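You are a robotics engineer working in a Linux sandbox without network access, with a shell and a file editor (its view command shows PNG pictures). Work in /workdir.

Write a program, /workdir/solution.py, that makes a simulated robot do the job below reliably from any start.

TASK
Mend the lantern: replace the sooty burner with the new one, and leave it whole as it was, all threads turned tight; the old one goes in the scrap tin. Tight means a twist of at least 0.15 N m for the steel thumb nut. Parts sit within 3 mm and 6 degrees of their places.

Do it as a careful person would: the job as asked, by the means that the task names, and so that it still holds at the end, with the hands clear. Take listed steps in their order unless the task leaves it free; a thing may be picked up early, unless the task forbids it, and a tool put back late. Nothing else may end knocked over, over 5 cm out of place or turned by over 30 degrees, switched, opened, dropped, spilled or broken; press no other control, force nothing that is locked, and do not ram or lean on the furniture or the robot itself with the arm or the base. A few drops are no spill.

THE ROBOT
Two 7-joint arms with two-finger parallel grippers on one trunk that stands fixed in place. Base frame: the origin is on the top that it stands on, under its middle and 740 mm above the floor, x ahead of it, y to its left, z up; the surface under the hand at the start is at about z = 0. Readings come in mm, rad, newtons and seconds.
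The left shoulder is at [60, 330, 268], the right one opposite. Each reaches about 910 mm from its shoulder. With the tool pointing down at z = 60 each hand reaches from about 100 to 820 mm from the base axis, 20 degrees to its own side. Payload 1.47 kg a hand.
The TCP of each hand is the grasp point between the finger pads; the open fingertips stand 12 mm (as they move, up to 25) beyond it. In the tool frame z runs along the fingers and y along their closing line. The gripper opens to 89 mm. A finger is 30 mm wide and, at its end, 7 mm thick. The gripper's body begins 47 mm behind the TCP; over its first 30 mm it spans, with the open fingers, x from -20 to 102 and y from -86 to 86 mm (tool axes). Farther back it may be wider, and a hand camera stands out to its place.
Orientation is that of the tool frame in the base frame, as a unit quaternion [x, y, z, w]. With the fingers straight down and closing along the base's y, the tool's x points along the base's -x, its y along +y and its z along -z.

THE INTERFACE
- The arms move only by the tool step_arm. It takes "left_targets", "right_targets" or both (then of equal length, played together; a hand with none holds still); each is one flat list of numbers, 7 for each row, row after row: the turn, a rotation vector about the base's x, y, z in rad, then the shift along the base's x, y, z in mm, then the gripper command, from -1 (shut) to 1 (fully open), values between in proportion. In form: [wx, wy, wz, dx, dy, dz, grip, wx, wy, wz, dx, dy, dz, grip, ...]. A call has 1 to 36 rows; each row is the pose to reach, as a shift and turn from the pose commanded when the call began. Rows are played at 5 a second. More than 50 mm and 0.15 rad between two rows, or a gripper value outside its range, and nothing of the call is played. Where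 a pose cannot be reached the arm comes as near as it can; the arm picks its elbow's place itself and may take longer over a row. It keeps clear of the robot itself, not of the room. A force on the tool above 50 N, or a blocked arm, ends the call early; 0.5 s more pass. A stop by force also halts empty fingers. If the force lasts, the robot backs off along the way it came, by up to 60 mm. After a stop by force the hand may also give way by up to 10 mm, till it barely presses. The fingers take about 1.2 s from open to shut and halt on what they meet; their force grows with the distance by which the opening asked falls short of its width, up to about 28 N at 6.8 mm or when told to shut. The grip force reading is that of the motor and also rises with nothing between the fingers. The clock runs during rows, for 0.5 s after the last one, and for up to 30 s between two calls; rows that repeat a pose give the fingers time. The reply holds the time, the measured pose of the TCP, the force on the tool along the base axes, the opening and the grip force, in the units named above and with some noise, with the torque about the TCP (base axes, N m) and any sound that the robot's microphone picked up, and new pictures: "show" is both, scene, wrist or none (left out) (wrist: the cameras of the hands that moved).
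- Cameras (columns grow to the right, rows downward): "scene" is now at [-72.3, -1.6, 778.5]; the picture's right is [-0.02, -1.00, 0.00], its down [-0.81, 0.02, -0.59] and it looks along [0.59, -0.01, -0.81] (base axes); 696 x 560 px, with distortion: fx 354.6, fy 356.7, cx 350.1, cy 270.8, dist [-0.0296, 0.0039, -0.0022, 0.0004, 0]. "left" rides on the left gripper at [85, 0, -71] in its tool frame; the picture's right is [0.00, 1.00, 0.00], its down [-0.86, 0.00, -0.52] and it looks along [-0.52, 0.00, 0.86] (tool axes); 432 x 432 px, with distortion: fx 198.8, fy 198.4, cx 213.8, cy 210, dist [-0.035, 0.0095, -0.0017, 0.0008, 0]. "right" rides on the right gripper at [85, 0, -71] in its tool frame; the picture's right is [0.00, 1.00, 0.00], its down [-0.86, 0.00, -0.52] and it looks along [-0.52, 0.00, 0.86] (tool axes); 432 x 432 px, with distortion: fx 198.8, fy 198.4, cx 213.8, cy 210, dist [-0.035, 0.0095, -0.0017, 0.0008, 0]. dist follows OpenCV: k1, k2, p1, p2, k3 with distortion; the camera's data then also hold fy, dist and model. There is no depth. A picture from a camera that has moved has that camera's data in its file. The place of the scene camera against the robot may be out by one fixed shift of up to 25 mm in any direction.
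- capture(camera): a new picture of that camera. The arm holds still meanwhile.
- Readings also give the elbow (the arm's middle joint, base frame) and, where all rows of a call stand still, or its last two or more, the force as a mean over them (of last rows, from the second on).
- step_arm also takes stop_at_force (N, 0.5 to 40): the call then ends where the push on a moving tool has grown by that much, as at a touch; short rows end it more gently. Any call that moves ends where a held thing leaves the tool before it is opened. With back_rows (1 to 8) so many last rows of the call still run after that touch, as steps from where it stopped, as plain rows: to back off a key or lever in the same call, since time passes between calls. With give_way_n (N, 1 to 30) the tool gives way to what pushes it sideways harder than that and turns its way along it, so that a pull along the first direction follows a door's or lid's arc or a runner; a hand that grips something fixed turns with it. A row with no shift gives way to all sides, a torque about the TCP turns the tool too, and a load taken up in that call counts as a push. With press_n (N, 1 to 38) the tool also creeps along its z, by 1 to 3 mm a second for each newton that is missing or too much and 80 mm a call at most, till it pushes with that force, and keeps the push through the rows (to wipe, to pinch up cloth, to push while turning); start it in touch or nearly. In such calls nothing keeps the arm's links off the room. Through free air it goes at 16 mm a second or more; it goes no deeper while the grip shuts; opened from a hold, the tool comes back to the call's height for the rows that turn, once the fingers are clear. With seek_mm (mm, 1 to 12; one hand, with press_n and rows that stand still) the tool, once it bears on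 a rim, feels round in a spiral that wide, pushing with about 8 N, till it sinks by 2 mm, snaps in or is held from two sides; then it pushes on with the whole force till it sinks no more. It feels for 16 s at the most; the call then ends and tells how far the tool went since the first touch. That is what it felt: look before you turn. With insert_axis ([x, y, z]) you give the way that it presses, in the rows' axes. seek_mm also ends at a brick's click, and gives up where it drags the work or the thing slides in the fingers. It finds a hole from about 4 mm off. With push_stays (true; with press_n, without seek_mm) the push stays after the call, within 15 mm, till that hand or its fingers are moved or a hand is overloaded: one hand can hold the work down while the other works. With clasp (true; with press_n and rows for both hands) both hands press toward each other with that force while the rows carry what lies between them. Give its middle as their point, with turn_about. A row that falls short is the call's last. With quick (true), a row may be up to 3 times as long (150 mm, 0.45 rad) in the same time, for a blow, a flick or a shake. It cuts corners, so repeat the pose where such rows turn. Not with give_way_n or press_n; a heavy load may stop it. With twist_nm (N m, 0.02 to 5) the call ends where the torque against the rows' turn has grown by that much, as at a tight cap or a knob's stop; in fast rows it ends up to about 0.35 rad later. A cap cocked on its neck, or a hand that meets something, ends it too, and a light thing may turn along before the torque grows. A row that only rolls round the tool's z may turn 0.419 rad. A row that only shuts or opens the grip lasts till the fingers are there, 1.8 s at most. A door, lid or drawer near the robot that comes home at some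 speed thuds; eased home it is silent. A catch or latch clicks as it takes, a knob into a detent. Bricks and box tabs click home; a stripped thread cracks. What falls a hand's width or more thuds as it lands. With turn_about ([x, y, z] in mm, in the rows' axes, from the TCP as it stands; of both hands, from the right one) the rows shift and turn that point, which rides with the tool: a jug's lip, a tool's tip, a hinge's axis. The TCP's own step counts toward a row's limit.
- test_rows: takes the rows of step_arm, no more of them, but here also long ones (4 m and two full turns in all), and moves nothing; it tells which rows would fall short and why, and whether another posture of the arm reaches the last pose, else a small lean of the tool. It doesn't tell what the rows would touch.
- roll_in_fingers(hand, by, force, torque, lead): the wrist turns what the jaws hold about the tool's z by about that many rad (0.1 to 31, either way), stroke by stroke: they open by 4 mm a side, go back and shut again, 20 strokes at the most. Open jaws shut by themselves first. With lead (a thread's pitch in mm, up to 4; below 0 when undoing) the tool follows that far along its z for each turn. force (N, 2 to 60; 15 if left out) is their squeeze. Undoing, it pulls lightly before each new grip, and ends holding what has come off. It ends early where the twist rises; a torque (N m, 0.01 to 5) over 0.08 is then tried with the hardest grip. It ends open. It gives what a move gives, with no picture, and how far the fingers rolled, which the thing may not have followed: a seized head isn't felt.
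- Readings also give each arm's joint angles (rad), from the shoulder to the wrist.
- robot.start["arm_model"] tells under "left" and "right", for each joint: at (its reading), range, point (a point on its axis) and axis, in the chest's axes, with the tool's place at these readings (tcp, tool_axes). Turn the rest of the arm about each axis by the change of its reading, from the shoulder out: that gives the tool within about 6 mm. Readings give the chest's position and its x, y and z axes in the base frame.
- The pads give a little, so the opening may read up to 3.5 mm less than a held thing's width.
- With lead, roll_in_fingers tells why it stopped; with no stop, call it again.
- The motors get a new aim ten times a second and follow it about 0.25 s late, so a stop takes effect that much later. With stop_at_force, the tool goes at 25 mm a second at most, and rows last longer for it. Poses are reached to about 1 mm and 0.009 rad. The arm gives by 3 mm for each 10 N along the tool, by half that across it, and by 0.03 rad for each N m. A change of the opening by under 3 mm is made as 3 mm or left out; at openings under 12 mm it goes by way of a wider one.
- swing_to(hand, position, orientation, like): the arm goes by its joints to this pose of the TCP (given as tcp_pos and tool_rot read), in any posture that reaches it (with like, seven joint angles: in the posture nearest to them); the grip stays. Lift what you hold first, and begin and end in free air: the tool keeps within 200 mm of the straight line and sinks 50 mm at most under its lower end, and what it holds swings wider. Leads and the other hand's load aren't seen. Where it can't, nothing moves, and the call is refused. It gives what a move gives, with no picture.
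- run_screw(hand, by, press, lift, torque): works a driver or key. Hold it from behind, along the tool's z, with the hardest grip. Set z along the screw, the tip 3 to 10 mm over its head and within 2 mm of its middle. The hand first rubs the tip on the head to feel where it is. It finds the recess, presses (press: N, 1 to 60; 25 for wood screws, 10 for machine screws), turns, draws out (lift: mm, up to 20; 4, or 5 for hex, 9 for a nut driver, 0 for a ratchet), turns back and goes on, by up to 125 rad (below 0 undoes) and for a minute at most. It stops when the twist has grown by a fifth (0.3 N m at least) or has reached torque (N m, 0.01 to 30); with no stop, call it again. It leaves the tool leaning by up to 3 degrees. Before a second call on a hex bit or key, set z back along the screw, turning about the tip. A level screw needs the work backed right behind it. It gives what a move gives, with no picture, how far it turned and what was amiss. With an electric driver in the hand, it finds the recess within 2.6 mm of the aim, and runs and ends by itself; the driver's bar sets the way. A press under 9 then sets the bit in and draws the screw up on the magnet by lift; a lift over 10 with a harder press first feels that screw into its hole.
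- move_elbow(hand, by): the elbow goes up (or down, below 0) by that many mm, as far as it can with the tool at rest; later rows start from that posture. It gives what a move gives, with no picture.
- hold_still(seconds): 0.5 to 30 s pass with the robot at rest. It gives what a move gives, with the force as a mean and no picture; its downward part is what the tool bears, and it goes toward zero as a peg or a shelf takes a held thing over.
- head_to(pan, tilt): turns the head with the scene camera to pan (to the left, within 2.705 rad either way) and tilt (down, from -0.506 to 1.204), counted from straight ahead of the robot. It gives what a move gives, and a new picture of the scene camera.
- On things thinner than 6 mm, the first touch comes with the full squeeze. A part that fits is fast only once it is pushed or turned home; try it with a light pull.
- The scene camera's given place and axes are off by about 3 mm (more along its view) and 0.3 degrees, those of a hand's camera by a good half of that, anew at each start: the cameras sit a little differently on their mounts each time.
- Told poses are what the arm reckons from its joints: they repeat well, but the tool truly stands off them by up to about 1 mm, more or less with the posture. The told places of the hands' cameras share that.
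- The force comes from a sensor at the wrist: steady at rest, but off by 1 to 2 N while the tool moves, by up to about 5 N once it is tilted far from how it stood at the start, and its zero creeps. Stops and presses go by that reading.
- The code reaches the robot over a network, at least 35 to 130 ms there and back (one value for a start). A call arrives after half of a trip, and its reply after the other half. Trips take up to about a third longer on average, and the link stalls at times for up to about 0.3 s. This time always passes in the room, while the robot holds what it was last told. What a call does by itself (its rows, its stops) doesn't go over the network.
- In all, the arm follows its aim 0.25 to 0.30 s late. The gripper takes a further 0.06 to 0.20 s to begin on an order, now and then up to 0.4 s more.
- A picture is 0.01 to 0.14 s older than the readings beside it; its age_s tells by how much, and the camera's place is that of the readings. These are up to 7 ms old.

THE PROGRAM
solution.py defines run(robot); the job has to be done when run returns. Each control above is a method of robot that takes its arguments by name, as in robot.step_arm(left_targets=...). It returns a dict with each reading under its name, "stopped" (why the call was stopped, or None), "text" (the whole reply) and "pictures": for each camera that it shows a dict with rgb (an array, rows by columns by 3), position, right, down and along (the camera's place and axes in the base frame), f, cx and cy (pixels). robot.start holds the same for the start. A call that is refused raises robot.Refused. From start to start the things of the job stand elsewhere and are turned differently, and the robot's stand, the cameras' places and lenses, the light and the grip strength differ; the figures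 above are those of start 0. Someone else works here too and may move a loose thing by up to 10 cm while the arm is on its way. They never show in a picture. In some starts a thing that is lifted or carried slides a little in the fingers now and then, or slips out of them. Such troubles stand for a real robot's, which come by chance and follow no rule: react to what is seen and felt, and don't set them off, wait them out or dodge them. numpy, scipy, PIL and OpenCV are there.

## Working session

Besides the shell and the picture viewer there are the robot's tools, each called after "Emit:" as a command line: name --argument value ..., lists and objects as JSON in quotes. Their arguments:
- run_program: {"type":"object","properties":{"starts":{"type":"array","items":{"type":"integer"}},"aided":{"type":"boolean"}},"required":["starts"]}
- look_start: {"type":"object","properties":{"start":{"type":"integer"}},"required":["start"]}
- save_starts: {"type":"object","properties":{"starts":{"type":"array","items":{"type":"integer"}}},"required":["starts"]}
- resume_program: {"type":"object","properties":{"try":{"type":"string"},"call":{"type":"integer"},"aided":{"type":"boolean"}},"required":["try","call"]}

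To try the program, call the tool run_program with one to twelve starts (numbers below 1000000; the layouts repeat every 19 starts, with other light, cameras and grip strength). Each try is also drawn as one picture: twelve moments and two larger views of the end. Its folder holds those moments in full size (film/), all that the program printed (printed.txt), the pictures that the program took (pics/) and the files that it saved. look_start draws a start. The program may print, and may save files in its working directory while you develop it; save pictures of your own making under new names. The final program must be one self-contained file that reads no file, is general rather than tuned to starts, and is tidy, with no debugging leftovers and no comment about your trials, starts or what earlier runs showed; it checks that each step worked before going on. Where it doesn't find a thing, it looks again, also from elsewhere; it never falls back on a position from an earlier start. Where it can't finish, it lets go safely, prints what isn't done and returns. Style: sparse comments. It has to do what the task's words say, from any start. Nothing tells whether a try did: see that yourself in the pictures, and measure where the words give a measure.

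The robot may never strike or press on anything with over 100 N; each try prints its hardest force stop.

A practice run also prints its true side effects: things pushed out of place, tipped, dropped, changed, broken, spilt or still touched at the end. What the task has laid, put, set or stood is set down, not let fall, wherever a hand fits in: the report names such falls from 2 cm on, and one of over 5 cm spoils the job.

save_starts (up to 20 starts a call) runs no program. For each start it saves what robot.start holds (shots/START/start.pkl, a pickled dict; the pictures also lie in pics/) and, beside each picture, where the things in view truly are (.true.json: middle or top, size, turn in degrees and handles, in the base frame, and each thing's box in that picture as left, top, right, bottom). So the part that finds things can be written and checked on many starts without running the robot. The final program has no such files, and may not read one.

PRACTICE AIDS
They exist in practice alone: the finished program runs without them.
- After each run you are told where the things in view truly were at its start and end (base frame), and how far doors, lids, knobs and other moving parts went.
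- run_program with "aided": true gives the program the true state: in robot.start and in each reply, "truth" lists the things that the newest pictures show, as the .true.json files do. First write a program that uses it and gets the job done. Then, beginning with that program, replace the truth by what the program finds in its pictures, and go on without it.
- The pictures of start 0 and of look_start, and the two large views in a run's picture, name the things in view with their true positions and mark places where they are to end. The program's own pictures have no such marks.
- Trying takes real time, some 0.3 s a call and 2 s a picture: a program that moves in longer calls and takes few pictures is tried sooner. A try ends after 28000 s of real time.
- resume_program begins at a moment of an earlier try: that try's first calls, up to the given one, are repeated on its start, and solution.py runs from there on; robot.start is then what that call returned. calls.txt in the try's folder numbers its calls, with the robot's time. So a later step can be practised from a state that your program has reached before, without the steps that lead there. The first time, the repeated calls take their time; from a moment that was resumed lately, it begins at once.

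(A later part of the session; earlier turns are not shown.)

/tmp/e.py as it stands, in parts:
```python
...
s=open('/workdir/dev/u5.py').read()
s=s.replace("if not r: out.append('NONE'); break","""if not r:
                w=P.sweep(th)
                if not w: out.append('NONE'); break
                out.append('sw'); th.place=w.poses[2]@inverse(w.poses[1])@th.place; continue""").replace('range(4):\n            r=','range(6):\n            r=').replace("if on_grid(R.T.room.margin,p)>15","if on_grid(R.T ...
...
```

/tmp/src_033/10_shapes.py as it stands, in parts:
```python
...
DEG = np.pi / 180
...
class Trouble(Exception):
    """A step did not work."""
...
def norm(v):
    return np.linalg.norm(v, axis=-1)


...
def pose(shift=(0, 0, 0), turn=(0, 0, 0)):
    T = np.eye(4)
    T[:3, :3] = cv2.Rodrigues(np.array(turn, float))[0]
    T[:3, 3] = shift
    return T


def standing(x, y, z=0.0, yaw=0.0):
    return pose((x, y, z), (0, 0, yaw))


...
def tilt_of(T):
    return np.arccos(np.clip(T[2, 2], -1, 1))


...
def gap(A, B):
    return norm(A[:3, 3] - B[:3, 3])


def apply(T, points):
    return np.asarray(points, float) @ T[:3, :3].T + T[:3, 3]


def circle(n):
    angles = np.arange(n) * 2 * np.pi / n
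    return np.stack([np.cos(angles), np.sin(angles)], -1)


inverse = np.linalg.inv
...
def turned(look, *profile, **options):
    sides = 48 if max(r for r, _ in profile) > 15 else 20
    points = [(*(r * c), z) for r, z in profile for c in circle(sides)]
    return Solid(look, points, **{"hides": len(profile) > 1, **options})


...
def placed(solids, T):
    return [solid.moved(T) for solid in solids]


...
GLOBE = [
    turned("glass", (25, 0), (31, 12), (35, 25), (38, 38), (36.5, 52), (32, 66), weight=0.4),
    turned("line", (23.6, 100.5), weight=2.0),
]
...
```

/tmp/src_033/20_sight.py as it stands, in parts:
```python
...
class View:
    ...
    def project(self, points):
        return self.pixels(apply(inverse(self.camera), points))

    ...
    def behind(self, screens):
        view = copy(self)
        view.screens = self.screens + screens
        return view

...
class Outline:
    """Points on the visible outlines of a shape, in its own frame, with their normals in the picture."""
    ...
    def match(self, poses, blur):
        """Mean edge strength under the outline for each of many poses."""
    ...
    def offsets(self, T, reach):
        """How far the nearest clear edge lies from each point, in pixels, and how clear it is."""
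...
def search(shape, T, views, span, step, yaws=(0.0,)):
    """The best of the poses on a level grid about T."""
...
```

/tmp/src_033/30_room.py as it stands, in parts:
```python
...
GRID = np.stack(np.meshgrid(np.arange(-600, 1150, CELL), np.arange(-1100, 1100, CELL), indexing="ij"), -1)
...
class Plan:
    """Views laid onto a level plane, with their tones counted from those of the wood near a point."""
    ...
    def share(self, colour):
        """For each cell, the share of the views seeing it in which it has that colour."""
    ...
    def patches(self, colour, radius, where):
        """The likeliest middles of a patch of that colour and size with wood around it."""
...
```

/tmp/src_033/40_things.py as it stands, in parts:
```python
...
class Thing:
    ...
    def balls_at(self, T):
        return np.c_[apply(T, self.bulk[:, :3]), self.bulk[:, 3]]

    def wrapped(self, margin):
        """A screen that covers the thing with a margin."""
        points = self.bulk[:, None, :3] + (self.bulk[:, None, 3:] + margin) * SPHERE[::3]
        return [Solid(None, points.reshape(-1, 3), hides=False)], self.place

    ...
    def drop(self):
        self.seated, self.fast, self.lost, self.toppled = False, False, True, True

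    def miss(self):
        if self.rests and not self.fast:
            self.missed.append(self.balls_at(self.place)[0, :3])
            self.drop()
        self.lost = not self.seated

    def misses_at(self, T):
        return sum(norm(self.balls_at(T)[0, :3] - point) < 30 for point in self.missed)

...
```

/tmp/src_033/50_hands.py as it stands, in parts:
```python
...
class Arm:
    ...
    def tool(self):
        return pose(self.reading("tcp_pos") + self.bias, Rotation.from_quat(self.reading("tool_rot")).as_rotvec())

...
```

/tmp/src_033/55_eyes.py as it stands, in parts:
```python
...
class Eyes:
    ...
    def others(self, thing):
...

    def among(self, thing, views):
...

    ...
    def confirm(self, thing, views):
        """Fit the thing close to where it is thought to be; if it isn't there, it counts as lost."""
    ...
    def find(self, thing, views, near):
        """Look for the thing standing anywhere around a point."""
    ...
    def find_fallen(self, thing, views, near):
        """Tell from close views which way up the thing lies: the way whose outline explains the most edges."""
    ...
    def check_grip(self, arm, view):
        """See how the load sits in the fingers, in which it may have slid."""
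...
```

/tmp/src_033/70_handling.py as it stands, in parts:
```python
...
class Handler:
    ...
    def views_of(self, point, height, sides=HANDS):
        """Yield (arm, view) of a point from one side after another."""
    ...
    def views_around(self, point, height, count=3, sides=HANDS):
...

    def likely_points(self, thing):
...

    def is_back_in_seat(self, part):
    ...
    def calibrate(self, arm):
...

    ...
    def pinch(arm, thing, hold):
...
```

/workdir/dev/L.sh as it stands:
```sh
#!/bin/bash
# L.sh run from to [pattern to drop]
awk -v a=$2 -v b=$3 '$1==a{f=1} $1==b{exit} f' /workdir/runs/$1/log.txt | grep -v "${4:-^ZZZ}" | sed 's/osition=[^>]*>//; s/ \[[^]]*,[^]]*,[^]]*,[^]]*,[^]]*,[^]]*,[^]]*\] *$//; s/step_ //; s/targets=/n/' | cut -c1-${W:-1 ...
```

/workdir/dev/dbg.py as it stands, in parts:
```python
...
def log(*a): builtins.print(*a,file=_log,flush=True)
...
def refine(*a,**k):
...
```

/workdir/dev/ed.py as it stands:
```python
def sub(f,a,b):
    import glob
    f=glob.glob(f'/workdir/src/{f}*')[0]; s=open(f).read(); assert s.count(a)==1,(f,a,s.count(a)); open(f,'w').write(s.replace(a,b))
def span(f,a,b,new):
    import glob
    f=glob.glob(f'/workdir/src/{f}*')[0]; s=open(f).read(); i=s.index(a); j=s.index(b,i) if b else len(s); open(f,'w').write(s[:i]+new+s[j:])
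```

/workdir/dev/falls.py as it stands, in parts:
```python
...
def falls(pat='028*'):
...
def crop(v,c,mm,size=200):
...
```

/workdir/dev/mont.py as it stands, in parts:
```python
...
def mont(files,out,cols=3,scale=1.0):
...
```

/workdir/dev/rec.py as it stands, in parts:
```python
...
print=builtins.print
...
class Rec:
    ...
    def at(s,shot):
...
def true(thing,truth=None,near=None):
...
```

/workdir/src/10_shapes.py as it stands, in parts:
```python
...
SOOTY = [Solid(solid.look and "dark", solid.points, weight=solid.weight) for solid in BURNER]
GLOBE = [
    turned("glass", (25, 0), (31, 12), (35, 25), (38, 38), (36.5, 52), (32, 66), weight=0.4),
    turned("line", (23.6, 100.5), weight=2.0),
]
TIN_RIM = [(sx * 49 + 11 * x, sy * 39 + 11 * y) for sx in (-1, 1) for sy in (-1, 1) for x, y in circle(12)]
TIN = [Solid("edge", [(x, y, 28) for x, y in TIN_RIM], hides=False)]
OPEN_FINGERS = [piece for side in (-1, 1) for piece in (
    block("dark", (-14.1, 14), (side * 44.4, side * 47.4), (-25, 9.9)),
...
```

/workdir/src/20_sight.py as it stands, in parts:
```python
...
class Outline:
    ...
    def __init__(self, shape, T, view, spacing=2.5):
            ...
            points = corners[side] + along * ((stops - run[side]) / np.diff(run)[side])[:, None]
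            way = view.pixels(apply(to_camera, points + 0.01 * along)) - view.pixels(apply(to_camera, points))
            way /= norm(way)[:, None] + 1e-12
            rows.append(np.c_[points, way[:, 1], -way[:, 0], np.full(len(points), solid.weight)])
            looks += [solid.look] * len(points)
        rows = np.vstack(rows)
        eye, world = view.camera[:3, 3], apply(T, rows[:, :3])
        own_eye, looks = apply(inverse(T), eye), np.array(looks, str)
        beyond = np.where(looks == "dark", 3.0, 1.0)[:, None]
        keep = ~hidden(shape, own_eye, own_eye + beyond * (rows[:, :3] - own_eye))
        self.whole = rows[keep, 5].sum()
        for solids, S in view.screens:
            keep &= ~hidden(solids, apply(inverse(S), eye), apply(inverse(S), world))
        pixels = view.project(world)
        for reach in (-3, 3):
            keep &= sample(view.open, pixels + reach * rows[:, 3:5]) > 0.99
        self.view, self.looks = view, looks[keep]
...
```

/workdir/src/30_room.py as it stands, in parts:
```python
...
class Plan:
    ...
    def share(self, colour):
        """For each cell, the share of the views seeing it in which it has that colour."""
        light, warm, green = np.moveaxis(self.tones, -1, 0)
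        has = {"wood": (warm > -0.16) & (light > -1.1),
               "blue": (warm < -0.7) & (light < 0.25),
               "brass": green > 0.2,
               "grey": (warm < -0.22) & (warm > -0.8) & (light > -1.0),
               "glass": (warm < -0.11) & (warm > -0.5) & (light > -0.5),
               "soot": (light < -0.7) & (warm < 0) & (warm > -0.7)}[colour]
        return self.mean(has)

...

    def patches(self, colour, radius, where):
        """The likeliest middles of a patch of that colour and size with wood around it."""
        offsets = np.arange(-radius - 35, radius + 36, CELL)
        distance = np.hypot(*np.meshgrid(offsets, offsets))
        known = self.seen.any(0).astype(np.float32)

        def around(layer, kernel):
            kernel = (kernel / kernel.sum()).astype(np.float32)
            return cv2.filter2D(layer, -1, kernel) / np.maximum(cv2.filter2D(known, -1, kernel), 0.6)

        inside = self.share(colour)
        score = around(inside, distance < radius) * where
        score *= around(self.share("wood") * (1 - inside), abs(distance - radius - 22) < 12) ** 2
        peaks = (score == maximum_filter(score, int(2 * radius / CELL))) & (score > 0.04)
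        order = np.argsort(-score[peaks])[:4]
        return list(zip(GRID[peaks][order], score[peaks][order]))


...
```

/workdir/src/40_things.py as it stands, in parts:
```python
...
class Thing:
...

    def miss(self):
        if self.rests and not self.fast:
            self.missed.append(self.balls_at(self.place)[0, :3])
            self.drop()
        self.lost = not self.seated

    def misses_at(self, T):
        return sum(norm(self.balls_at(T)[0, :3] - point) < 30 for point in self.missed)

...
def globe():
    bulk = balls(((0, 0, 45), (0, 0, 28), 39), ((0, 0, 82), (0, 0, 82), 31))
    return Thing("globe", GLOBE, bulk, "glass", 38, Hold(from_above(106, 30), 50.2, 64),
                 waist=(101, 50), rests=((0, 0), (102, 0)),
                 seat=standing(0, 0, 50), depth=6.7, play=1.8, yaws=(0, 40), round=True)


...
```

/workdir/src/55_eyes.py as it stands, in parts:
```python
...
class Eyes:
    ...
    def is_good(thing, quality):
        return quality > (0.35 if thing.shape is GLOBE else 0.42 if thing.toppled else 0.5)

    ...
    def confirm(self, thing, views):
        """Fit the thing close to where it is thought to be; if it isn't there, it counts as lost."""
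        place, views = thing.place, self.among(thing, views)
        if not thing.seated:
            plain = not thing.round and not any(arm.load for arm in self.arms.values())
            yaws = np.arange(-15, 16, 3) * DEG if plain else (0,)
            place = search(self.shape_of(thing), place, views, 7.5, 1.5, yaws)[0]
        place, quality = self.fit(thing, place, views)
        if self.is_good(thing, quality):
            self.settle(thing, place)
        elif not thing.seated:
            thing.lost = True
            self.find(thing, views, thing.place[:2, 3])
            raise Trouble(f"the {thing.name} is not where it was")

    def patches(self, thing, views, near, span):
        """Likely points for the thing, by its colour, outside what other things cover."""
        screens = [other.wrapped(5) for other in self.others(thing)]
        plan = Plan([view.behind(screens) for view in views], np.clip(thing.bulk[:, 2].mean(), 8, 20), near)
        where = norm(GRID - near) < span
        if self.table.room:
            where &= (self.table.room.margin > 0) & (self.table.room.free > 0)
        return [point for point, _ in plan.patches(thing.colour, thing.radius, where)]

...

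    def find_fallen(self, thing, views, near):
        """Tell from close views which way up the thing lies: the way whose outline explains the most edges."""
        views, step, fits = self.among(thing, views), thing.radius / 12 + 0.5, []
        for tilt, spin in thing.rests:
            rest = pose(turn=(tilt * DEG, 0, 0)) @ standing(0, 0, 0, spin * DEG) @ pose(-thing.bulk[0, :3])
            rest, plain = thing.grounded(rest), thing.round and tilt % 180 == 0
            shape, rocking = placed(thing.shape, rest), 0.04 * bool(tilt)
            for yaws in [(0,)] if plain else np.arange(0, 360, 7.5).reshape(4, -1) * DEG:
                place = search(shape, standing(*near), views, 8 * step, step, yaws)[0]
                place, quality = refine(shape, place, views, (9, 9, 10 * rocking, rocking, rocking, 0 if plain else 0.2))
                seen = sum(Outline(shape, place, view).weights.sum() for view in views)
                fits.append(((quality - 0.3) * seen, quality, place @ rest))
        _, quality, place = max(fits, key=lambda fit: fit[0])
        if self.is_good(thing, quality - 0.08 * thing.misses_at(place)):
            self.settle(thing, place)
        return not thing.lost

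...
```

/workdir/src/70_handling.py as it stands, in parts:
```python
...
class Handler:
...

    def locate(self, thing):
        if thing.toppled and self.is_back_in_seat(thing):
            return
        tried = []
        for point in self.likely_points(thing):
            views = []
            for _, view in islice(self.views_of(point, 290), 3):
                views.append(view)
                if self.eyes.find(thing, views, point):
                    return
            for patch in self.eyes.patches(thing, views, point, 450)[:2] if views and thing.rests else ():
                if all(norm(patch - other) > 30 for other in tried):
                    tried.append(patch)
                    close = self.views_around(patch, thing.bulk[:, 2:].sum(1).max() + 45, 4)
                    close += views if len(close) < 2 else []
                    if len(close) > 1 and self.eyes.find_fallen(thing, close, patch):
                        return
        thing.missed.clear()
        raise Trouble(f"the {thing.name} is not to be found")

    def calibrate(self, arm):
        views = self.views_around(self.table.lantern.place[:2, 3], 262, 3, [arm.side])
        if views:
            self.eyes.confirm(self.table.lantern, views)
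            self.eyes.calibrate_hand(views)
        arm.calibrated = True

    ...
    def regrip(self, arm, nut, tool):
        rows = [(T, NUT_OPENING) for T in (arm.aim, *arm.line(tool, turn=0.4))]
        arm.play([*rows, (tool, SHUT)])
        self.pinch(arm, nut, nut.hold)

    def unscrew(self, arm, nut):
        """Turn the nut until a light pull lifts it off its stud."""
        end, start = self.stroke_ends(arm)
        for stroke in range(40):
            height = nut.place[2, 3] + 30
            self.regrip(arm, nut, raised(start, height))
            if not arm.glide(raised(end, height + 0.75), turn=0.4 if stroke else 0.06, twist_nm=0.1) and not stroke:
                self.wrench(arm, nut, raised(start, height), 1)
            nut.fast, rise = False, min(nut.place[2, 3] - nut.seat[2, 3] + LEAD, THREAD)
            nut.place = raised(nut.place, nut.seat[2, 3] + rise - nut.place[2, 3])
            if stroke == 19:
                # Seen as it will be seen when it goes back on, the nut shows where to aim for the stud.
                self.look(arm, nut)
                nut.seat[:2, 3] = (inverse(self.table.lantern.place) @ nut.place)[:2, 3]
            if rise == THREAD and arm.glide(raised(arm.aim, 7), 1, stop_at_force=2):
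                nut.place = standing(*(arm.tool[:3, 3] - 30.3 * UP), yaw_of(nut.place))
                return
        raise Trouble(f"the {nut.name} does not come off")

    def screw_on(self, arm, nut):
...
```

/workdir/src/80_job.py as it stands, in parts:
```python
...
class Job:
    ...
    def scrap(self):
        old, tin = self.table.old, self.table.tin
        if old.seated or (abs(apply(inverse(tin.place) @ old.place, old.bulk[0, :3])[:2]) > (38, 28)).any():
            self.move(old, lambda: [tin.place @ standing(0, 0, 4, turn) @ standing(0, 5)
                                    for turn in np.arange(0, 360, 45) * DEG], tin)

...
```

View /workdir/dev/a.png

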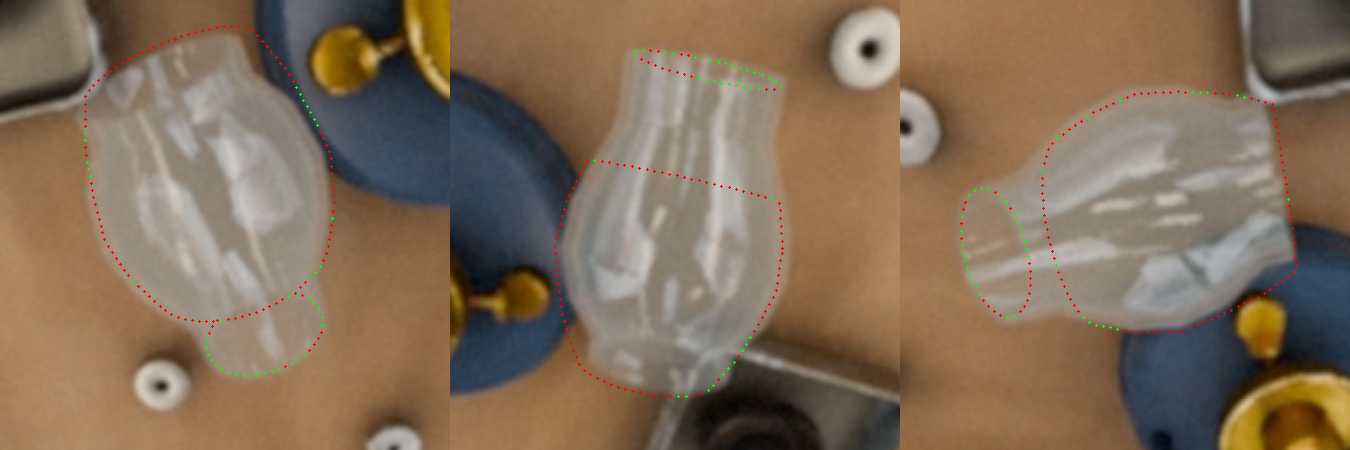

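```bash
cd /workdir/dev; python - <<'EOF'
from ed import *
sub('20','beyond = np.where(looks == "dark", 3.0, 1.0)[:, None]','beyond = np.where(np.isin(looks, ("dark", "glass")), 3.0, 1.0)[:, None]')
EOF
cat > x6.py <<'EOF'
from rec import *
from falls import crop,falls
import re
def cases(name='globe',runs=('032_start230','033_start228','033_start231','033_start235'),ok='True'):
    for run in runs:
        R=None; caps=[]
        for l in open(f'/workdir/runs/{run}/log.txt'):
            if ' capture ' in l: caps.append(int(l.split()[0]))
            m=re.match(rf'  FALLEN ({name}) {ok} \(([-\d.]+) ([-\d.]+) ([-\d.]+) y([-\d.]+) t([-\d.]+)\) (\d)',l)
            if m:
                R=R or Rec(run); ns=caps[-int(m[7]):]; th=[t for t in R.T.parts if t.name==m[1]][0]
                V=[R.at(n)[1] for n in ns]; tr=[t for s in R.shots if s['n'] in ns for t in s['truth'] if m[1].split()[-1] in t['name']]
                yield R,th,V,tr[0] if tr else None
def show(shape,T,V,c,mm=75,size=260):
    ims=[]
    for v in V:
        im=crop(v,c,mm,size); p0=v.project(np.array([c],float))[0]; k=size/2/(mm*v.focal[0]/apply(inverse(v.camera),c)[2])
        o=Outline(shape,T,v)
        if len(o.points)>3:
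          off,cl=o.offsets(T,1.5)
          for p,ok in zip(v.project(apply(T,o.points)),cl*(abs(off)<1.2)): cv2.circle(im,tuple(((p-p0)*k+size/2).round().astype(int)),1,(0,255,0) if ok>.5 else (0,0,255),-1)
        ims.append(im)
    return ims
if __name__=='__main__':
    from scipy.optimize import minimize
    D=[]
    for R,g,V,tr in cases():
        g.lost=g.toppled=True; R.eyes.is_good=lambda *a:True; R.eyes.find_fallen(g,V,tr['centre'][:2]); D.append([g.place,R.eyes.among(g,V),tr['centre']])
    Z=[20,30,40,50,60]
    def shp(p): return [turned('glass',(p[0],0),(p[0],p[1]+6)),turned('glass',(p[0],p[1]),*zip(p[2:7],Z),(p[7],p[8])),turned('glass',(p[7],p[8]-6),(p[9],100))]
    p=np.array([24.5,9,33,37,38,37,33,25.5,76,24.])
    for it in range(5):
        S=shp(p); qs=[]
        for d in D: d[0],q=refine(S,d[0],d[1],(9,9,9,.1,.1,0),(6,4,3,2,1.5)); qs.append(q)
        print(p,np.array(qs),[round(tilt_of(d[0])/DEG) for d in D],[round(min(apply(d[0],s.points)[:,2].min() for s in S),1) for d in D])
        def cost(p):
            S=shp(p); c=0;n=0
            for T,V,_ in D:
                for v in V:
                    o=Outline(S,T,v)
                    if len(o.points)>3: c-=o.match(T[None],0.7)[0]; n+=o.weights.sum()
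            return c/n
        for k in range(len(p)):
            st=np.arange(-2,3)*(1.5 if k in(1,8) else .5); cs=[cost(p+s*np.eye(len(p))[k]) for s in st]; p[k]+=st[np.argmin(cs)]
    mont([im for T,V,c in D for im in show(shp(p),T,V[:3],c)][:12],'/workdir/dev/a.png',6)
EOF
python x6.py
```

```text
[24.5  9.  33.  37.  38.  37.  33.  25.5 76.  24. ] [0.94 0.93 0.94 0.92 0.78 0.75] [103, 103, 103, 103, 103, 103] [np.float64(0.7), np.float64(0.5), np.float64(0.1), np.float64(0.3), np.float64(-0.7), np.float64(-0.7)]
[25.   9.  33.5 36.5 38.  37.  34.  26.5 76.  24.5] [0.94 0.95 0.95 0.93 0.81 0.77] [104, 104, 104, 104, 103, 103] [np.float64(1.0), np.float64(0.7), np.float64(0.4), np.float64(0.5), np.float64(-0.6), np.float64(-0.4)]
[25.   9.  33.  36.5 37.5 36.5 34.  26.5 76.  24.5] [0.94 0.95 0.95 0.93 0.8  0.78] [104, 104, 104, 104, 103, 103] [np.float64(1.2), np.float64(1.0), np.float64(0.5), np.float64(0.7), np.float64(-0.1), np.float64(0.1)]
[25.   9.  33.  36.5 38.  36.5 34.  26.5 76.  24.5] [0.94 0.95 0.95 0.93 0.81 0.78] [104, 104, 104, 104, 103, 103] [np.float64(1.3), np.float64(1.1), np.float64(0.6), np.float64(0.8), np.float64(-0.1), np.float64(0.1)]
[25.   9.  33.  36.5 38.  36.5 34.  26.5 76.  24.5] [0.94 0.95 0.95 0.93 0.81 0.78] [104, 104, 104, 104, 103, 103] [np.float64(1.3), np.float64(1.1), np.float64(0.6), np.float64(0.8), np.float64(-0.1), np.float64(0.1)]
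```

View /workdir/dev/a.png

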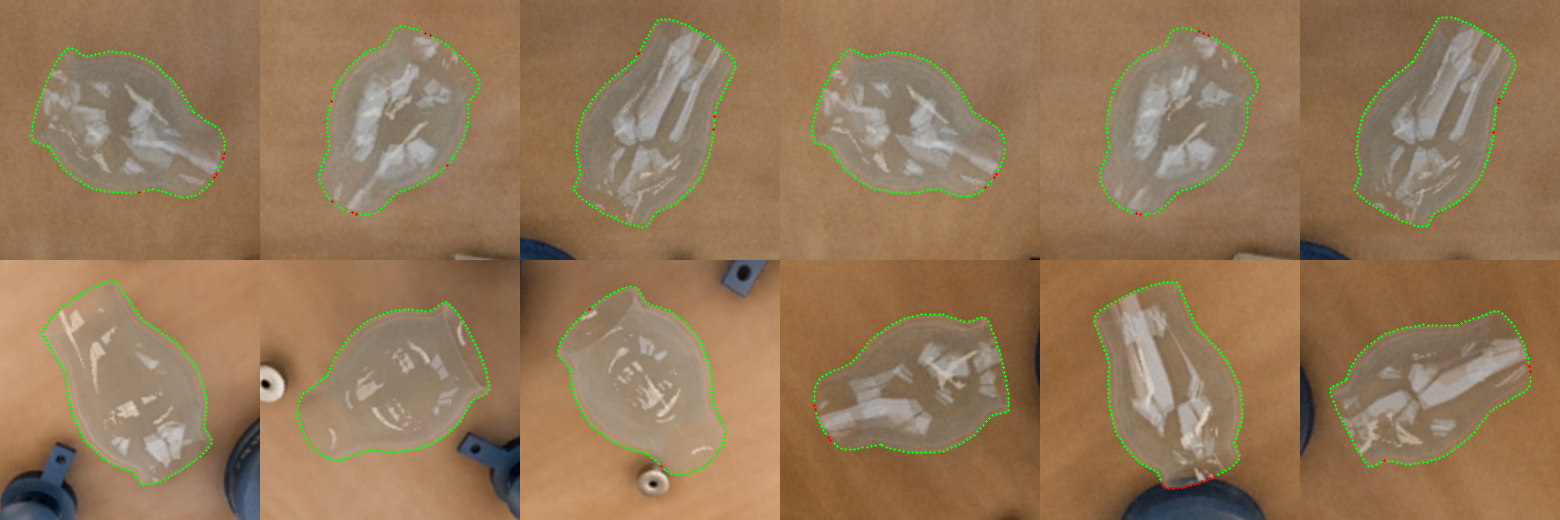

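```bash
cd /workdir/dev; cat > x7.py <<'EOF'
from x6 import *
import rec
def sil(w): return [turned('glass',(25,0),(25,15),weight=w),turned('glass',(25,9),(33,20),(36.5,30),(38,40),(36.5,50),(34,60),(26.5,76),weight=w),turned('glass',(26.5,70),(24.5,100),weight=w)]
def clear(S):
    return S
rim=lambda w:[turned('line',(23.6,100.5),weight=w)]
old=[turned("pale", (25, 0), (31, 12), (35, 25), (38, 38), (36.5, 52), (32, 66), weight=0.4)]+rim(2)
C={'cur':list(GLOBE),'s.4':sil(.4)+rim(2),'s1':sil(1)+rim(2),'s1r1':sil(1)+rim(1)}
out={}
for run in sorted(glob.glob('/workdir/runs/032*')+glob.glob('/workdir/runs/029*')):
    R=Rec(run.split('/')[-1]); g=R.T.globe
    for l in open(run+'/log.txt'):
        if ' capture ' in l: n=int(l.split()[0])
        kind='grip' if l.startswith('  GRIP globe') else ('seat' if 'seated' in l else 'table') if l.startswith('  CONFIRM globe') else None
        if not kind or not re.search(r'truetilt [0-5]\b',l): continue
        m=re.search(r'q([\d.]+).*err\(([-\d.]+) ([-\d.]+) ([-\d.]+)',l); out.setdefault((kind,'log'),[]).append([float(m[2]),float(m[3]),float(m[4]),float(m[1])])
        for k,S in C.items():
            GLOBE[:]=S; arm,v=R.at(n)
            try:
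                if kind=='grip': R.eyes.check_grip(arm,v); V=[v]
                else:
                    if g.seated: R.eyes.confirm(R.T.lantern,[v])
                    R.eyes.confirm(g,[v]); V=R.eyes.among(g,[v])
            except Trouble: pass
            T=true(g); out.setdefault((kind,k),[]).append([*(g.place-T)[:3,3],refine(S,g.place,V,[0]*6,(1.5,1.5))[1]])
for k in sorted(out):
    a=np.array(out[k]); e=norm(a[:,:2]); print(k,len(a),'xy',np.percentile(e,[50,90,97]),'z',np.percentile(a[:,2],[0,5,50,95,100]),'q',np.percentile(a[:,3],[0,5,50]))
for R,g,V,tr in cases():
    for k,S in C.items():
        GLOBE[:]=S; g.lost=g.toppled=True; R.eyes.is_good=lambda *a:True; R.eyes.find_fallen(g,V,tr['centre'][:2]); print(k,round(refine(S,g.place,R.eyes.among(g,V),[0]*6,(1.5,1.5))[1],2),end='  ')
    print()
EOF
python x7.py
```

```text
('grip', 'cur') 74 xy [1.28 3.15 3.55] z [-0.8  -0.61  0.2   3.14  4.  ] q [0.41 0.51 0.61]
('grip', 'log') 74 xy [1.29 3.15 3.58] z [-0.8  -0.6   0.2   3.13  4.  ] q [0.45 0.51 0.61]
('grip', 's.4') 74 xy [1.31 3.1  3.5 ] z [-0.8  -0.55  0.2   3.14  4.  ] q [0.47 0.54 0.64]
('grip', 's1') 74 xy [1.27 2.51 3.23] z [-0.8  -0.54  0.2   3.14  4.  ] q [0.5  0.56 0.66]
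('grip', 's1r1') 74 xy [1.22 2.34 2.79] z [-0.8  -0.54  0.2   3.14  4.  ] q [0.51 0.55 0.67]
('seat', 'cur') 41 xy [0.98 1.59 1.65] z [-0. -0.  0.  0.  0.] q [0.4  0.45 0.62]
('seat', 'log') 41 xy [1.   1.55 1.64] z [0. 0. 0. 0. 0.] q [0.42 0.44 0.62]
('seat', 's.4') 41 xy [1.   1.64 1.69] z [-0. -0.  0.  0.  0.] q [0.48 0.51 0.64]
('seat', 's1') 41 xy [1.06 1.58 1.7 ] z [-0. -0.  0.  0.  0.] q [0.49 0.52 0.61]
('seat', 's1r1') 41 xy [1.03 1.54 1.71] z [-0. -0.  0.  0.  0.] q [0.43 0.49 0.58]
('table', 'cur') 43 xy [1.05 1.84 2.41] z [-0. -0.  0.  0.  0.] q [0.45 0.47 0.65]
('table', 'log') 43 xy [1.04 1.83 2.42] z [0. 0. 0. 0. 0.] q [0.23 0.47 0.65]
('table', 's.4') 43 xy [1.05 1.86 2.21] z [-0. -0.  0.  0.  0.] q [0.53 0.55 0.71]
('table', 's1') 43 xy [0.96 1.76 2.03] z [-0. -0.  0.  0.  0.] q [0.62 0.63 0.76]
('table', 's1r1') 43 xy [1.05 1.84 2.07] z [-0. -0.  0.  0.  0.] q [0.71 0.72 0.81]
cur 0.5  s.4 0.69  s1 0.8  s1r1 0.86  
cur 0.5  s.4 0.7  s1 0.8  s1r1 0.87  
cur 0.45  s.4 0.69  s1 0.82  s1r1 0.87  
cur 0.59  s.4 0.77  s1 0.84  s1r1 0.86  
cur 0.39  s.4 0.56  s1 0.63  s1r1 0.72  
cur 0.4  s.4 0.61  s1 0.66  s1r1 0.7  
```

```bash
cd /workdir/dev; cat > e28.py <<'EOF'
from ed import *
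span('10','GLOBE = [','TIN_RIM','''GLOBE = [
    turned("glass", (25, 0), (25, 15)),
    turned("glass", (25, 9), (33, 20), (36.5, 30), (38, 40), (36.5, 50), (34, 60), (26.5, 76)),
    turned("glass", (26.5, 70), (24.5, 100)),
    turned("line", (23.6, 100.5), weight=1.5),
]
''')
sub('55','(0.35 if thing.shape is GLOBE else 0.42 if thing.toppled else 0.5)','(0.42 if thing.toppled or thing.shape is GLOBE else 0.5)')
sub('40','rests=((0, 0), (102, 0))','rests=((0, 0), (103.5, 0))')
EOF
python e28.py; cat > x8.py <<'EOF'
from x6 import *
for run in sorted(glob.glob('/workdir/runs/032*')+glob.glob('/workdir/runs/029*')):
    R=Rec(run.split('/')[-1]); g=R.T.globe; c=0
    for l in open(run+'/log.txt'):
        if ' capture ' in l: n=int(l.split()[0])
        if not l.startswith('  GRIP globe') or not re.search(r'truetilt [0-9]\b',l): continue
        arm,v=R.at(n); T=true(g); pinch=arm.tool@pose((0,0,19)); held=inverse(pinch)@g.place; shape=placed(g.shape,held); e0=(g.place-T)[:3,3]
        a=refine(shape,pinch,[v],(1.5,.5,0,0,0,0),(5,4,3,2,1.5)); b=refine(shape,pinch,[v],(.5,.5,4,0,.05,0),(8,6,4,3,2,1.5)); d=refine(shape,pinch,[v],(1.5,.5,4,0,.05,0),(8,6,4,3,2,1.5))
        c+=1
        if (abs(e0[2])>1.5 or abs((b[0]-pinch)[2,3])>1.2) and c<5: print(run[-3:],n,l[-11:-1],e0,*[f'| {((F@held)-T)[:3,3]} t{tilt_of(F@held)/DEG:.1f} q{q:.2f}' for F,q in(a,b,d)])
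EOF
python x8.py
```

```text
237 324 truetilt 0 [-0.25 -2.66  1.41] | [-0.11 -0.17  1.41] t0.3 q0.63 | [ 0.14 -0.67 -0.42] t1.0 q0.64 | [ 0.08 -0.56  0.16] t0.7 q0.63
246 321 truetilt 0 [-0.34  1.06  2.7 ] | [-0.38  2.11  2.7 ] t0.0 q0.70 | [-0.28  1.26  1.29] t0.4 q0.72 | [-0.22  1.08  0.64] t0.8 q0.71
246 325 truetilt 0 [-0.43  2.08  2.9 ] | [-0.23  2.43  2.9 ] t0.0 q0.56 | [-0.04  0.42  1.92] t1.0 q0.58 | [-0.08  1.38  1.23] t0.6 q0.57
246 329 truetilt 0 [-0.04  3.09  2.81] | [0.14 2.91 2.81] t0.1 q0.55 | [0.31 1.4  2.35] t0.8 q0.58 | [0.25 2.04 1.54] t0.6 q0.54
248 337 truetilt 0 [-0.91  0.9   1.6 ] | [-1.41 -0.85  1.6 ] t0.1 q0.67 | [-1.09  0.63 -0.32] t0.1 q0.67 | [-1.08  0.64 -0.32] t0.1 q0.68
```

```bash
cd /workdir/dev; cat > x9.py <<'EOF'
from x6 import *
def slips(pats=('033*','032*','029*')):
    for run in sorted(sum([glob.glob('/workdir/runs/'+p) for p in pats],[])):
        R=None; name=None; L=open(run+'/log.txt').read().split('\n')
        for i,l in enumerate(L):
            m=re.search(r'PRINT .*: the (.*) slipped out',l)
            if m: name=m[1]; ns=[]
            if name and l.startswith('  FIND '+name): ns.append(int(L[i-1].split()[0]))
            if name and (l.startswith('  INSEAT '+name+' True')): name=None
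            if name and (len(ns)==3 or l.startswith('  FALLEN')):
                R=R or Rec(run.split('/')[-1]); th=[t for t in R.T.parts if t.name==name][0]; V=[R.at(n)[1] for n in ns]
                key=name.replace('first ','').replace('second ','')
                tr=[t for s in R.shots if s['n'] in ns for t in s['truth'] if key in t['name'] and all(o is th or o.shape is not th.shape or norm(t['centre'][:2]-o.place[:2,3])>9 for o in R.T.parts)]
                name=None
                if tr: yield R,th,V,tr[0]
def allcases():
    yield from slips()
    for R,th,shots,tr,frm in falls():
        if tr and tr['centre'][2]<55:
            V=[R.at(s)[1] for s in shots[:3]]; th.place=frm; th.drop(); yield R,th,V,tr
if __name__=='__main__':
  for R,th,V,tr in allcases():
    c=np.array(tr['centre']); P=R.eyes.patches(th,V,th.place[:2,3],450)
    d=[round(norm(p-c[:2])) for p in P]
    if not d or d[0]>0.6*th.radius: print(R.name[:3],R.name[-3:],th.name,c,tr['tilt'],'from',th.place[:3,3].round(),'lan',round(norm(c[:2]-R.T.lantern.place[:2,3])),d,[p.astype(int).tolist() for p in P[:2]])
    else: print('.',end='')
EOF
python x9.py
```

```text
....032 230 globe [513. -38.  36.] 104 from [544.  42. 228.] lan 197 [357, 13, 426, 379] [[435, 310], [515, -25]]
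032 256 sooty burner [ 325. -197.   57.] 0 from [ 331. -195.   70.] lan 6 [376, 332] [[500, -530], [420, -515]]
..033 228 second thumb nut [ 555.  494. -729.] 90 from [634.  93. 234.] lan 430 [721, 718, 382, 492] [[925, -125], [910, -130]]
.....033 231 sooty burner [  86. -145.   25.] 0 from [  84. -147.   18.] lan 231 [449, 159, 165, 165] [[355, -505], [245, -140]]
033 235 globe [315. -77.  36.] 104 from [356. -33.  92.] lan 100 [403, 314, 388, 400] [[660, -285], [70, 120]]
.............028 195 second thumb nut [327. 254.   8.] 0 from [322. 258.  57.] lan 161 [262, 4, 367, 104] [[390, 0], [325, 250]]
..028 197 first thumb nut [ 465. -303.   11.] 90 from [ 454. -150.  153.] lan 283 [9, 7, 255, 196] [[460, -310], [465, -310]]
.........028 204 second thumb nut [571. 330.  11.] 90 from [646.   2. 215.] lan 342 [450, 11, 6, 489] [[565, -120], [560, 330]]
..............
```

```bash
cd /workdir/dev; cat > y1.py <<'EOF'
from x6 import *
R=Rec('033_start235'); V=[R.at(n)[1] for n in (409,412,415)]; g=R.T.globe
screens=[o.wrapped(5) for o in R.eyes.others(g)]; W=[v.behind(screens) for v in V]
plan=Plan(W,20,g.place[:2,3]); print(plan.patches('glass',38,(R.T.room.margin>0)&(R.T.room.free>0)&(norm(GRID-g.place[:2,3])<450)))
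print(plan.patches('glass',38,norm(GRID-(315,-77))<60))
ims=[cv2.resize((v.rgb[...,::-1]*(0.5+0.5*v.clear[...,None])).astype(np.uint8),(380,380)) for v in W]
im=np.dstack([plan.share('glass'),plan.share('wood')*.5,(R.T.room.free==0)*.7])[120:260,140:280]
cv2.imwrite('/workdir/dev/a.png',np.hstack(ims+[cv2.resize((im*255).astype(np.uint8),(380,380))]))
EOF
python y1.py
```

```text
[(array([ 660., -285.]), np.float32(0.4979021)), (array([ 70., 120.]), np.float32(0.37979168)), (array([ 695., -155.]), np.float32(0.37409726)), (array([415., 310.]), np.float32(0.24954405))]
[(array([285., -80.]), np.float32(0.23885508))]
```

View /workdir/dev/a.png

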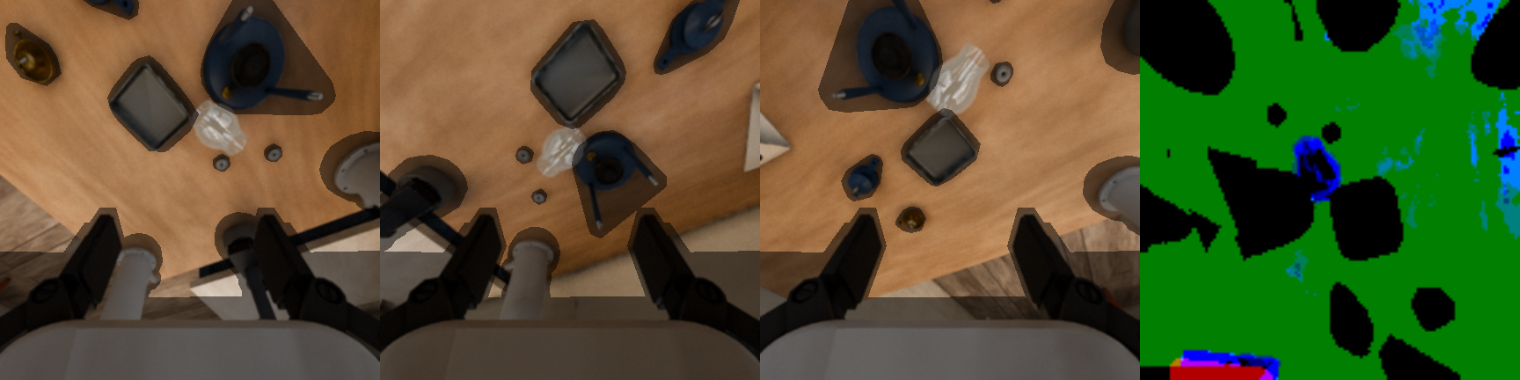

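```bash
cd /workdir/dev; cat > y2.py <<'EOF'
from x6 import *
out={}
for run in sorted(glob.glob('/workdir/runs/03[23]*')+glob.glob('/workdir/runs/029*')):
    R=Rec(run.split('/')[-1]); got={}
    for s in R.shots[12::3]:
        if s['side']=='scene': continue
        arm,v=R.at(s); plan=None
        for th in (R.T.globe,R.T.nuts[0],R.T.hood,R.T.new):
            if th.seated or th.lost or th.place is None or th.place[2,3]>1 or len(got.get(th.name,[]))>2: continue
            if gap(v.camera,th.place)>480: continue
            plan=plan or Plan([v],15,th.place[:2,3]); m=(norm(GRID-th.place[:2,3])<th.radius*.7)&plan.seen[0]
            if m.sum()>4: got.setdefault(th.name,[]).append(np.median(plan.tones[0][m],0))
    for k in got: out.setdefault(k,[]).extend(got[k])
for k in out: print(k,len(out[k]),*[np.percentile(np.array(out[k])[:,j],[2,10,50,90,98]) for j in range(3)])
EOF
python y2.py
```

```text
new burner 81 [-1.12 -1.07 -0.91 -0.19  0.08] [-0.54  0.73  1.42  1.7   1.82] [-0.07  0.52  1.    1.28  1.4 ]
first thumb nut 95 [-0.15  0.04  0.43  0.66  0.75] [-0.81 -0.72 -0.54 -0.41 -0.35] [-0.12 -0.1  -0.06 -0.03 -0.01]
hood 64 [-1.76 -1.44 -0.67 -0.29 -0.18] [-1.55 -1.41 -1.3  -1.14 -0.68] [-0.19 -0.13 -0.07 -0.03 -0.01]
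globe 51 [-0.15 -0.08  0.01  0.1   0.17] [-0.45 -0.34 -0.26 -0.15 -0.12] [-0.08 -0.06 -0.02  0.    0.01]
```

```bash
cd /workdir/dev; cat > e29.py <<'EOF'
from ed import *
sub('30','(warm < -0.11) & (warm > -0.5)','(warm < -0.11) & (warm > -0.9)')
span('40','    def miss(self','    def misses_at','''    def miss(self, touched=True):
        """It was not where it seemed to be. If it was touched, or missed before, it may have toppled."""
        if self.rests and not self.fast and (touched or self.missed):
            self.drop()
        self.missed.append(self.balls_at(self.place)[0, :3])
        self.lost = not self.seated

''')
sub('55','''            thing.lost = True
            self.find(''','''            thing.miss(touched=False)
            self.find(''')
sub('55','''        return [point for point, _ in plan.patches(thing.colour, thing.radius, where)]''','''        nearness = 0.4 + 0.6 / (1 + (norm(GRID - thing.place[:2, 3]) / 200) ** 2) if thing.toppled else 1
        return plan.patches(thing.colour, thing.radius, where * nearness)''')
sub('30','''        order = np.argsort(-score[peaks])[:4]
        return list(zip(GRID[peaks][order], score[peaks][order]))''','''        return list(GRID[peaks][np.argsort(-score[peaks])[:4]])''')
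sub('30','def patches(self, colour, radius, where):','def patches(self, colour, radius, weights):')
sub('30','distance < radius) * where','distance < radius) * weights')
sub('55','''    def find_fallen(self, thing, views, near):''','''    def find_fallen(self, thing, views, near, in_tin=False):''')
sub('55','''search(shape, standing(*near), views, 8 * step, step, yaws)[0]''','''search(shape, standing(*near, TIN_FLOOR * in_tin), views, span, step, yaws)[0]''')
sub('55','''        for tilt, spin in thing.rests:''','''        span = max(8 * step, (60 - thing.radius) * in_tin)
        for tilt, spin in thing.rests:''')
sub('55','quality - 0.08 * thing.misses_at(place)','quality - 0.08 * (thing.misses_at(place) + in_tin)')
sub('10','TIN_RIM = ','TIN_FLOOR = 4.0\nTIN_RIM = ')
sub('80','standing(0, 0, 4, turn)','standing(0, 0, TIN_FLOOR, turn)')
span('70','    def locate(self','    def calibrate(','''    def lies_at(self, part, point, far_views, in_tin=False):
        views = self.views_around(point, part.bulk[:, 2:].sum(1).max() + 45, 4)
        views += far_views if len(views) < 2 else []
        return len(views) > 1 and self.eyes.find_fallen(part, views, point, in_tin)

    def locate(self, thing):
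        if thing.toppled and self.is_back_in_seat(thing):
            return
        tried, tin = [], [(self.table.tin.place[:2, 3], True)] if thing.toppled else []
        for point in self.likely_points(thing):
            views = []
            for _, view in islice(self.views_of(point, 290), 3):
                views.append(view)
                if self.eyes.find(thing, views, point):
                    return
            patches = self.eyes.patches(thing, views, point, 450)[:2] if views and thing.rests else []
            for spot, in_tin in sorted([*product(patches, [False]), *tin], key=lambda pair: norm(pair[0] - point) > 90):
                if all(norm(spot - other) > 30 for other in tried):
                    tried.append(spot)
                    if self.lies_at(thing, spot, views, in_tin):
                        return
        thing.missed.clear()
        raise Trouble(f"the {thing.name} is not to be found")

''')
sub('70','''                return
        raise Trouble(f"the {nut.name} does not come off")''','''                return
            self.pinch(arm, nut, nut.hold)
        raise Trouble(f"the {nut.name} does not come off")''')
EOF
python e29.py; cd ..; grep "RESCUE" runs/033_start243/log.txt | cut -c10-250; W=170 dev/L.sh 033_start243 520 546 | grep -v "capture\|FIND\|RESCUE" | cut -c1-150
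```

```text
sooty burner (580.5 -72.0 36.8 y-158.6 t141.1) ('right', '(580.6 -65.7 33.8 y-91.5 t160.0)', '(375.6 59.4 33.9 y-45.0 t160.0)', '(380.0 55.0 36.9 y-112.0 t141.1)', [0.78, 0.43, 0.0, 2.1, 0.56, 0.7, 1.12])
sooty burner (378.5 52.6 35.5 y-116.1 t138.3) ('right', '(370.2 66.1 31.4 y121.6 t140.0)', '(346.3 -120.0 31.8 y0.0 t120.0)', '(345.0 -120.0 15.4 y56.4 t38.3)', [1.36, 0.77, 0.0, 2.76, 1.17, -1.17, 0.42])
sooty burner (369.8 50.4 35.6 y-133.3 t138.3) ('right', '(367.3 60.1 33.7 y-75.3 t180.0)', '(300.0 -50.0 33.3 y-0.0 t180.0)', '(310.0 -50.0 35.3 y-58.0 t138.3)', [0.86, 0.08, 0.0, 2.62, 0.0, 0.45, 0.86])
sooty burner (310.1 -50.7 35.6 y-58.7 t138.5) ('right', '(295.6 -50.5 32.4 y179.3 t150.0)', '(417.3 92.3 35.3 y45.0 t120.0)', '(415.0 90.0 20.8 y106.1 t48.5)', [0.94, 0.78, 0.0, 2.41, 0.15, -1.1, 0.01])
sooty burner (310.8 -51.3 35.6 y-59.2 t138.0) ('right', '(296.1 -50.8 32.4 y178.3 t150.0)', '(382.2 127.2 34.9 y45.0 t120.0)', '(380.0 125.0 20.3 y105.2 t48.0)', [1.5, 0.85, -0.45, 2.4, 0.19, -1.0, 0.39])
sooty burner (320.0 -22.5 35.5 y-118.8 t138.3) ('right', '(312.2 -8.6 31.4 y119.2 t140.0)', '(380.9 -15.9 31.9 y-45.0 t120.0)', '(380.0 -15.0 15.5 y11.8 t38.3)', [1.6, 0.68, -0.45, 2.03, -0.75, 1.12, 2.52])
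new burner (102.3 -147.4 36.1 y155.2 t140.6) ('left', '(101.9 -137.9 33.7 y-88.0 t180.0)', '(268.3 -78.3 33.7 y-45.0 t180.0)', '(275.0 -85.0 36.0 y-161.9 t140.6)', [1.1, 0.3, 0.0, 2.29, 0.0, 0.55, 0.31])
new burner (275.5 -85.2 35.9 y-161.2 t140.5) ('right', '(263.6 -73.6 30.3 y-44.4 t130.0)', '(236.0 -159.0 40.2 y45.0 t140.0)', '(240.0 -155.0 23.6 y-22.3 t50.5)', [0.78, 0.22, 0.0, 2.43, -0.01, 1.19, -0.0])
new burner (275.9 -85.3 35.7 y-108.4 t140.1) ('right', '(263.9 -73.7 30.1 y-44.1 t130.0)', '(345.0 -55.6 40.4 y90.0 t140.0)', '(345.0 -50.0 23.7 y-22.0 t50.1)', [0.97, 0.5, 0.0, 1.98, -0.39, 1.29, -0.37])
520 990.2 swing r like=[0.88, 0.24, -0.0, 2.17, -0.0, 0.74, -0.7]  [370.0, 39.5, 92.2] y90.1 F [-0.5, 0.9, -0.6] T -0.01 w 88.9
521 992.8 swing r like=[0.93, 0.24, -0.0, 2.15, 0.0, 0.74, 0.92]  [349.2, 60.0, 92.8] y0.2 F [-0.3, 1.0, -1.0] T -0.01 w 88.9
522 995.3 swing r like=[0.92, 0.32, 0.0, 2.04, 0.0, 0.78, 2.49]  [369.7, 80.3, 92.5] y-90.0 F [-0.3, 0.6, -0.8] T 0.0 w 88.9
523 996.1 r n1 -> [369.6, 80.2, 92.5] y-89.8 F [-0.2, 0.8, -0.9] T 0.0 w 88.9  
  FALLEN sooty burner True (378.5 52.6 35.5 y-116.1 t138.3) 4 [0.34, 0.27, 0.27, 0.27, 0.26, 0.34, 0.67, 0.51, 0.23, 0.34, 0.93, 0.3, 0.24, 0.37, 0.61
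525 1006.5 swing r like=[0.93, 0.24, -0.0, 2.15, 0.0, 0.74, 0.92]  [349.4, 59.6, 92.8] y0.3 F [-0.2, 0.9, -0.3] T -0.01 w 88.9
526 1009.1 swing r like=[0.91, 0.23, -0.03, 2.17, 0.01, 0.74, -0.7]  [369.7, 39.8, 92.6] y90.1 F [-0.5, 0.9, -0.6] T -0.01 w 88.9
527 1010.0 swing r like=[0.96, 0.3, 0.0, 2.07, 0.0, 0.77, -0.66]  [349.4, 85.6, 92.3] y92.9 F [-0.4, 1.1, -0.9] T 0.0 w 88.9
528 1011.5 swing r like=[1.19, 0.67, 0.0, 1.62, -0.56, 1.35, -0.66]  [353.9, 92.4, 68.6] y121.9 F [-0.5, 1.4, 0.0] T -0.04 w 88.9
529 1012.3 r n1 -> [353.8, 92.4, 68.4] y121.9 F [0.0, 1.2, 0.0] T -0.06 w 88.9  
530 1013.5 r n1 -> [353.8, 92.4, 68.3] y121.9 F [-0.2, 1.3, 0.4] T -0.05 w 68.8  
531 1014.3 r n1 -> [353.8, 92.4, 68.3] y121.9 F [-0.2, 1.2, -0.2] T -0.04 w 68.8  
532 1016.9 r n10 t_force=4 -> [370.6, 65.4, 30.9] y121.9 F [-0.4, 1.3, 0.2] T -0.03 w 68.8  
533 1018.8 r n1 -> [370.3, 65.7, 31.3] y121.9 F [-0.4, 1.1, 0.4] T -0.03 w 57.6  
534 1020.8 r n7 t_force=4 -> [370.2, 65.6, 45.0] y121.9 F [-0.2, 1.2, -0.3] T -0.05 w 57.6  
535 1021.8 r n2 -> [370.2, 65.9, 49.0] y121.9 F [-0.3, 1.0, -0.5] T -0.03 w 57.6  
536 1023.0 r n3 -> [370.3, 66.2, 66.9] y121.9 F [-0.5, 1.0, -0.3] T -0.01 w 57.6  
537 1032.7 swing r like=[0.9, 0.3, 0.07, 2.07, -0.03, 0.77, -0.64]  [349.6, 85.6, 92.8] y93.1 F [-0.2, 0.5, -1.4] T -0.01 w 57.6
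538 1033.7 swing r like=[0.85, 0.23, 0.03, 2.17, -0.01, 0.74, -0.69]  [369.0, 40.1, 93.1] y90.0 F [-0.2, 0.7, -1.1] T -0.01 w 57.6
539 1036.6 swing l like=[1.08, -0.05, 0.45, 1.22, 0.03, 1.97, -0.28]  [65.5, -69.5, 520.3] y-104.0 F [-0.2, 0.0, 0.0] T 0.02 w 88.9
540 1038.2 swing l like=[0.42, -0.28, 0.45, 1.42, 0.13, 1.97, -0.28]  [235.1, 34.0, 520.7] y-67.6 F [-0.3, -0.3, 0.1] T 0.01 w 88.9
541 1039.8 swing l like=[0.11, -0.59, 0.45, 2.04, 0.24, 1.64, -0.28]  [286.7, 104.1, 389.8] y-44.8 F [-0.3, -0.3, 0.1] T 0.01 w 88.9
542 1042.5 swing l like=[0.79, -0.51, 0.0, 2.05, 0.0, 1.6, 0.0]  [286.3, 103.7, 389.4] y-44.9 F [-0.3, -0.1, 0.2] T 0.02 w 88.9
PRINT While trying to put the sooty burner in the scrap tin: there is no free way for the right arm
543 1046.0 r n19 t_force=2 -> [369.1, 40.5, 43.7] y90.0 F [-0.2, 0.7, 0.1] T -0.01 w 57.6  stopped in row 12 (right hand): the force on the tool chang
544 1047.2 r n1 -> [369.1, 40.5, 43.7] y90.0 F [-0.5, 0.7, -0.3] T -0.01 w 68.8  
545 1049.8 r n10 -> [369.4, 41.0, 113.3] y90.0 F [-0.4, 1.0, -0.1] T -0.02 w 68.8  
```

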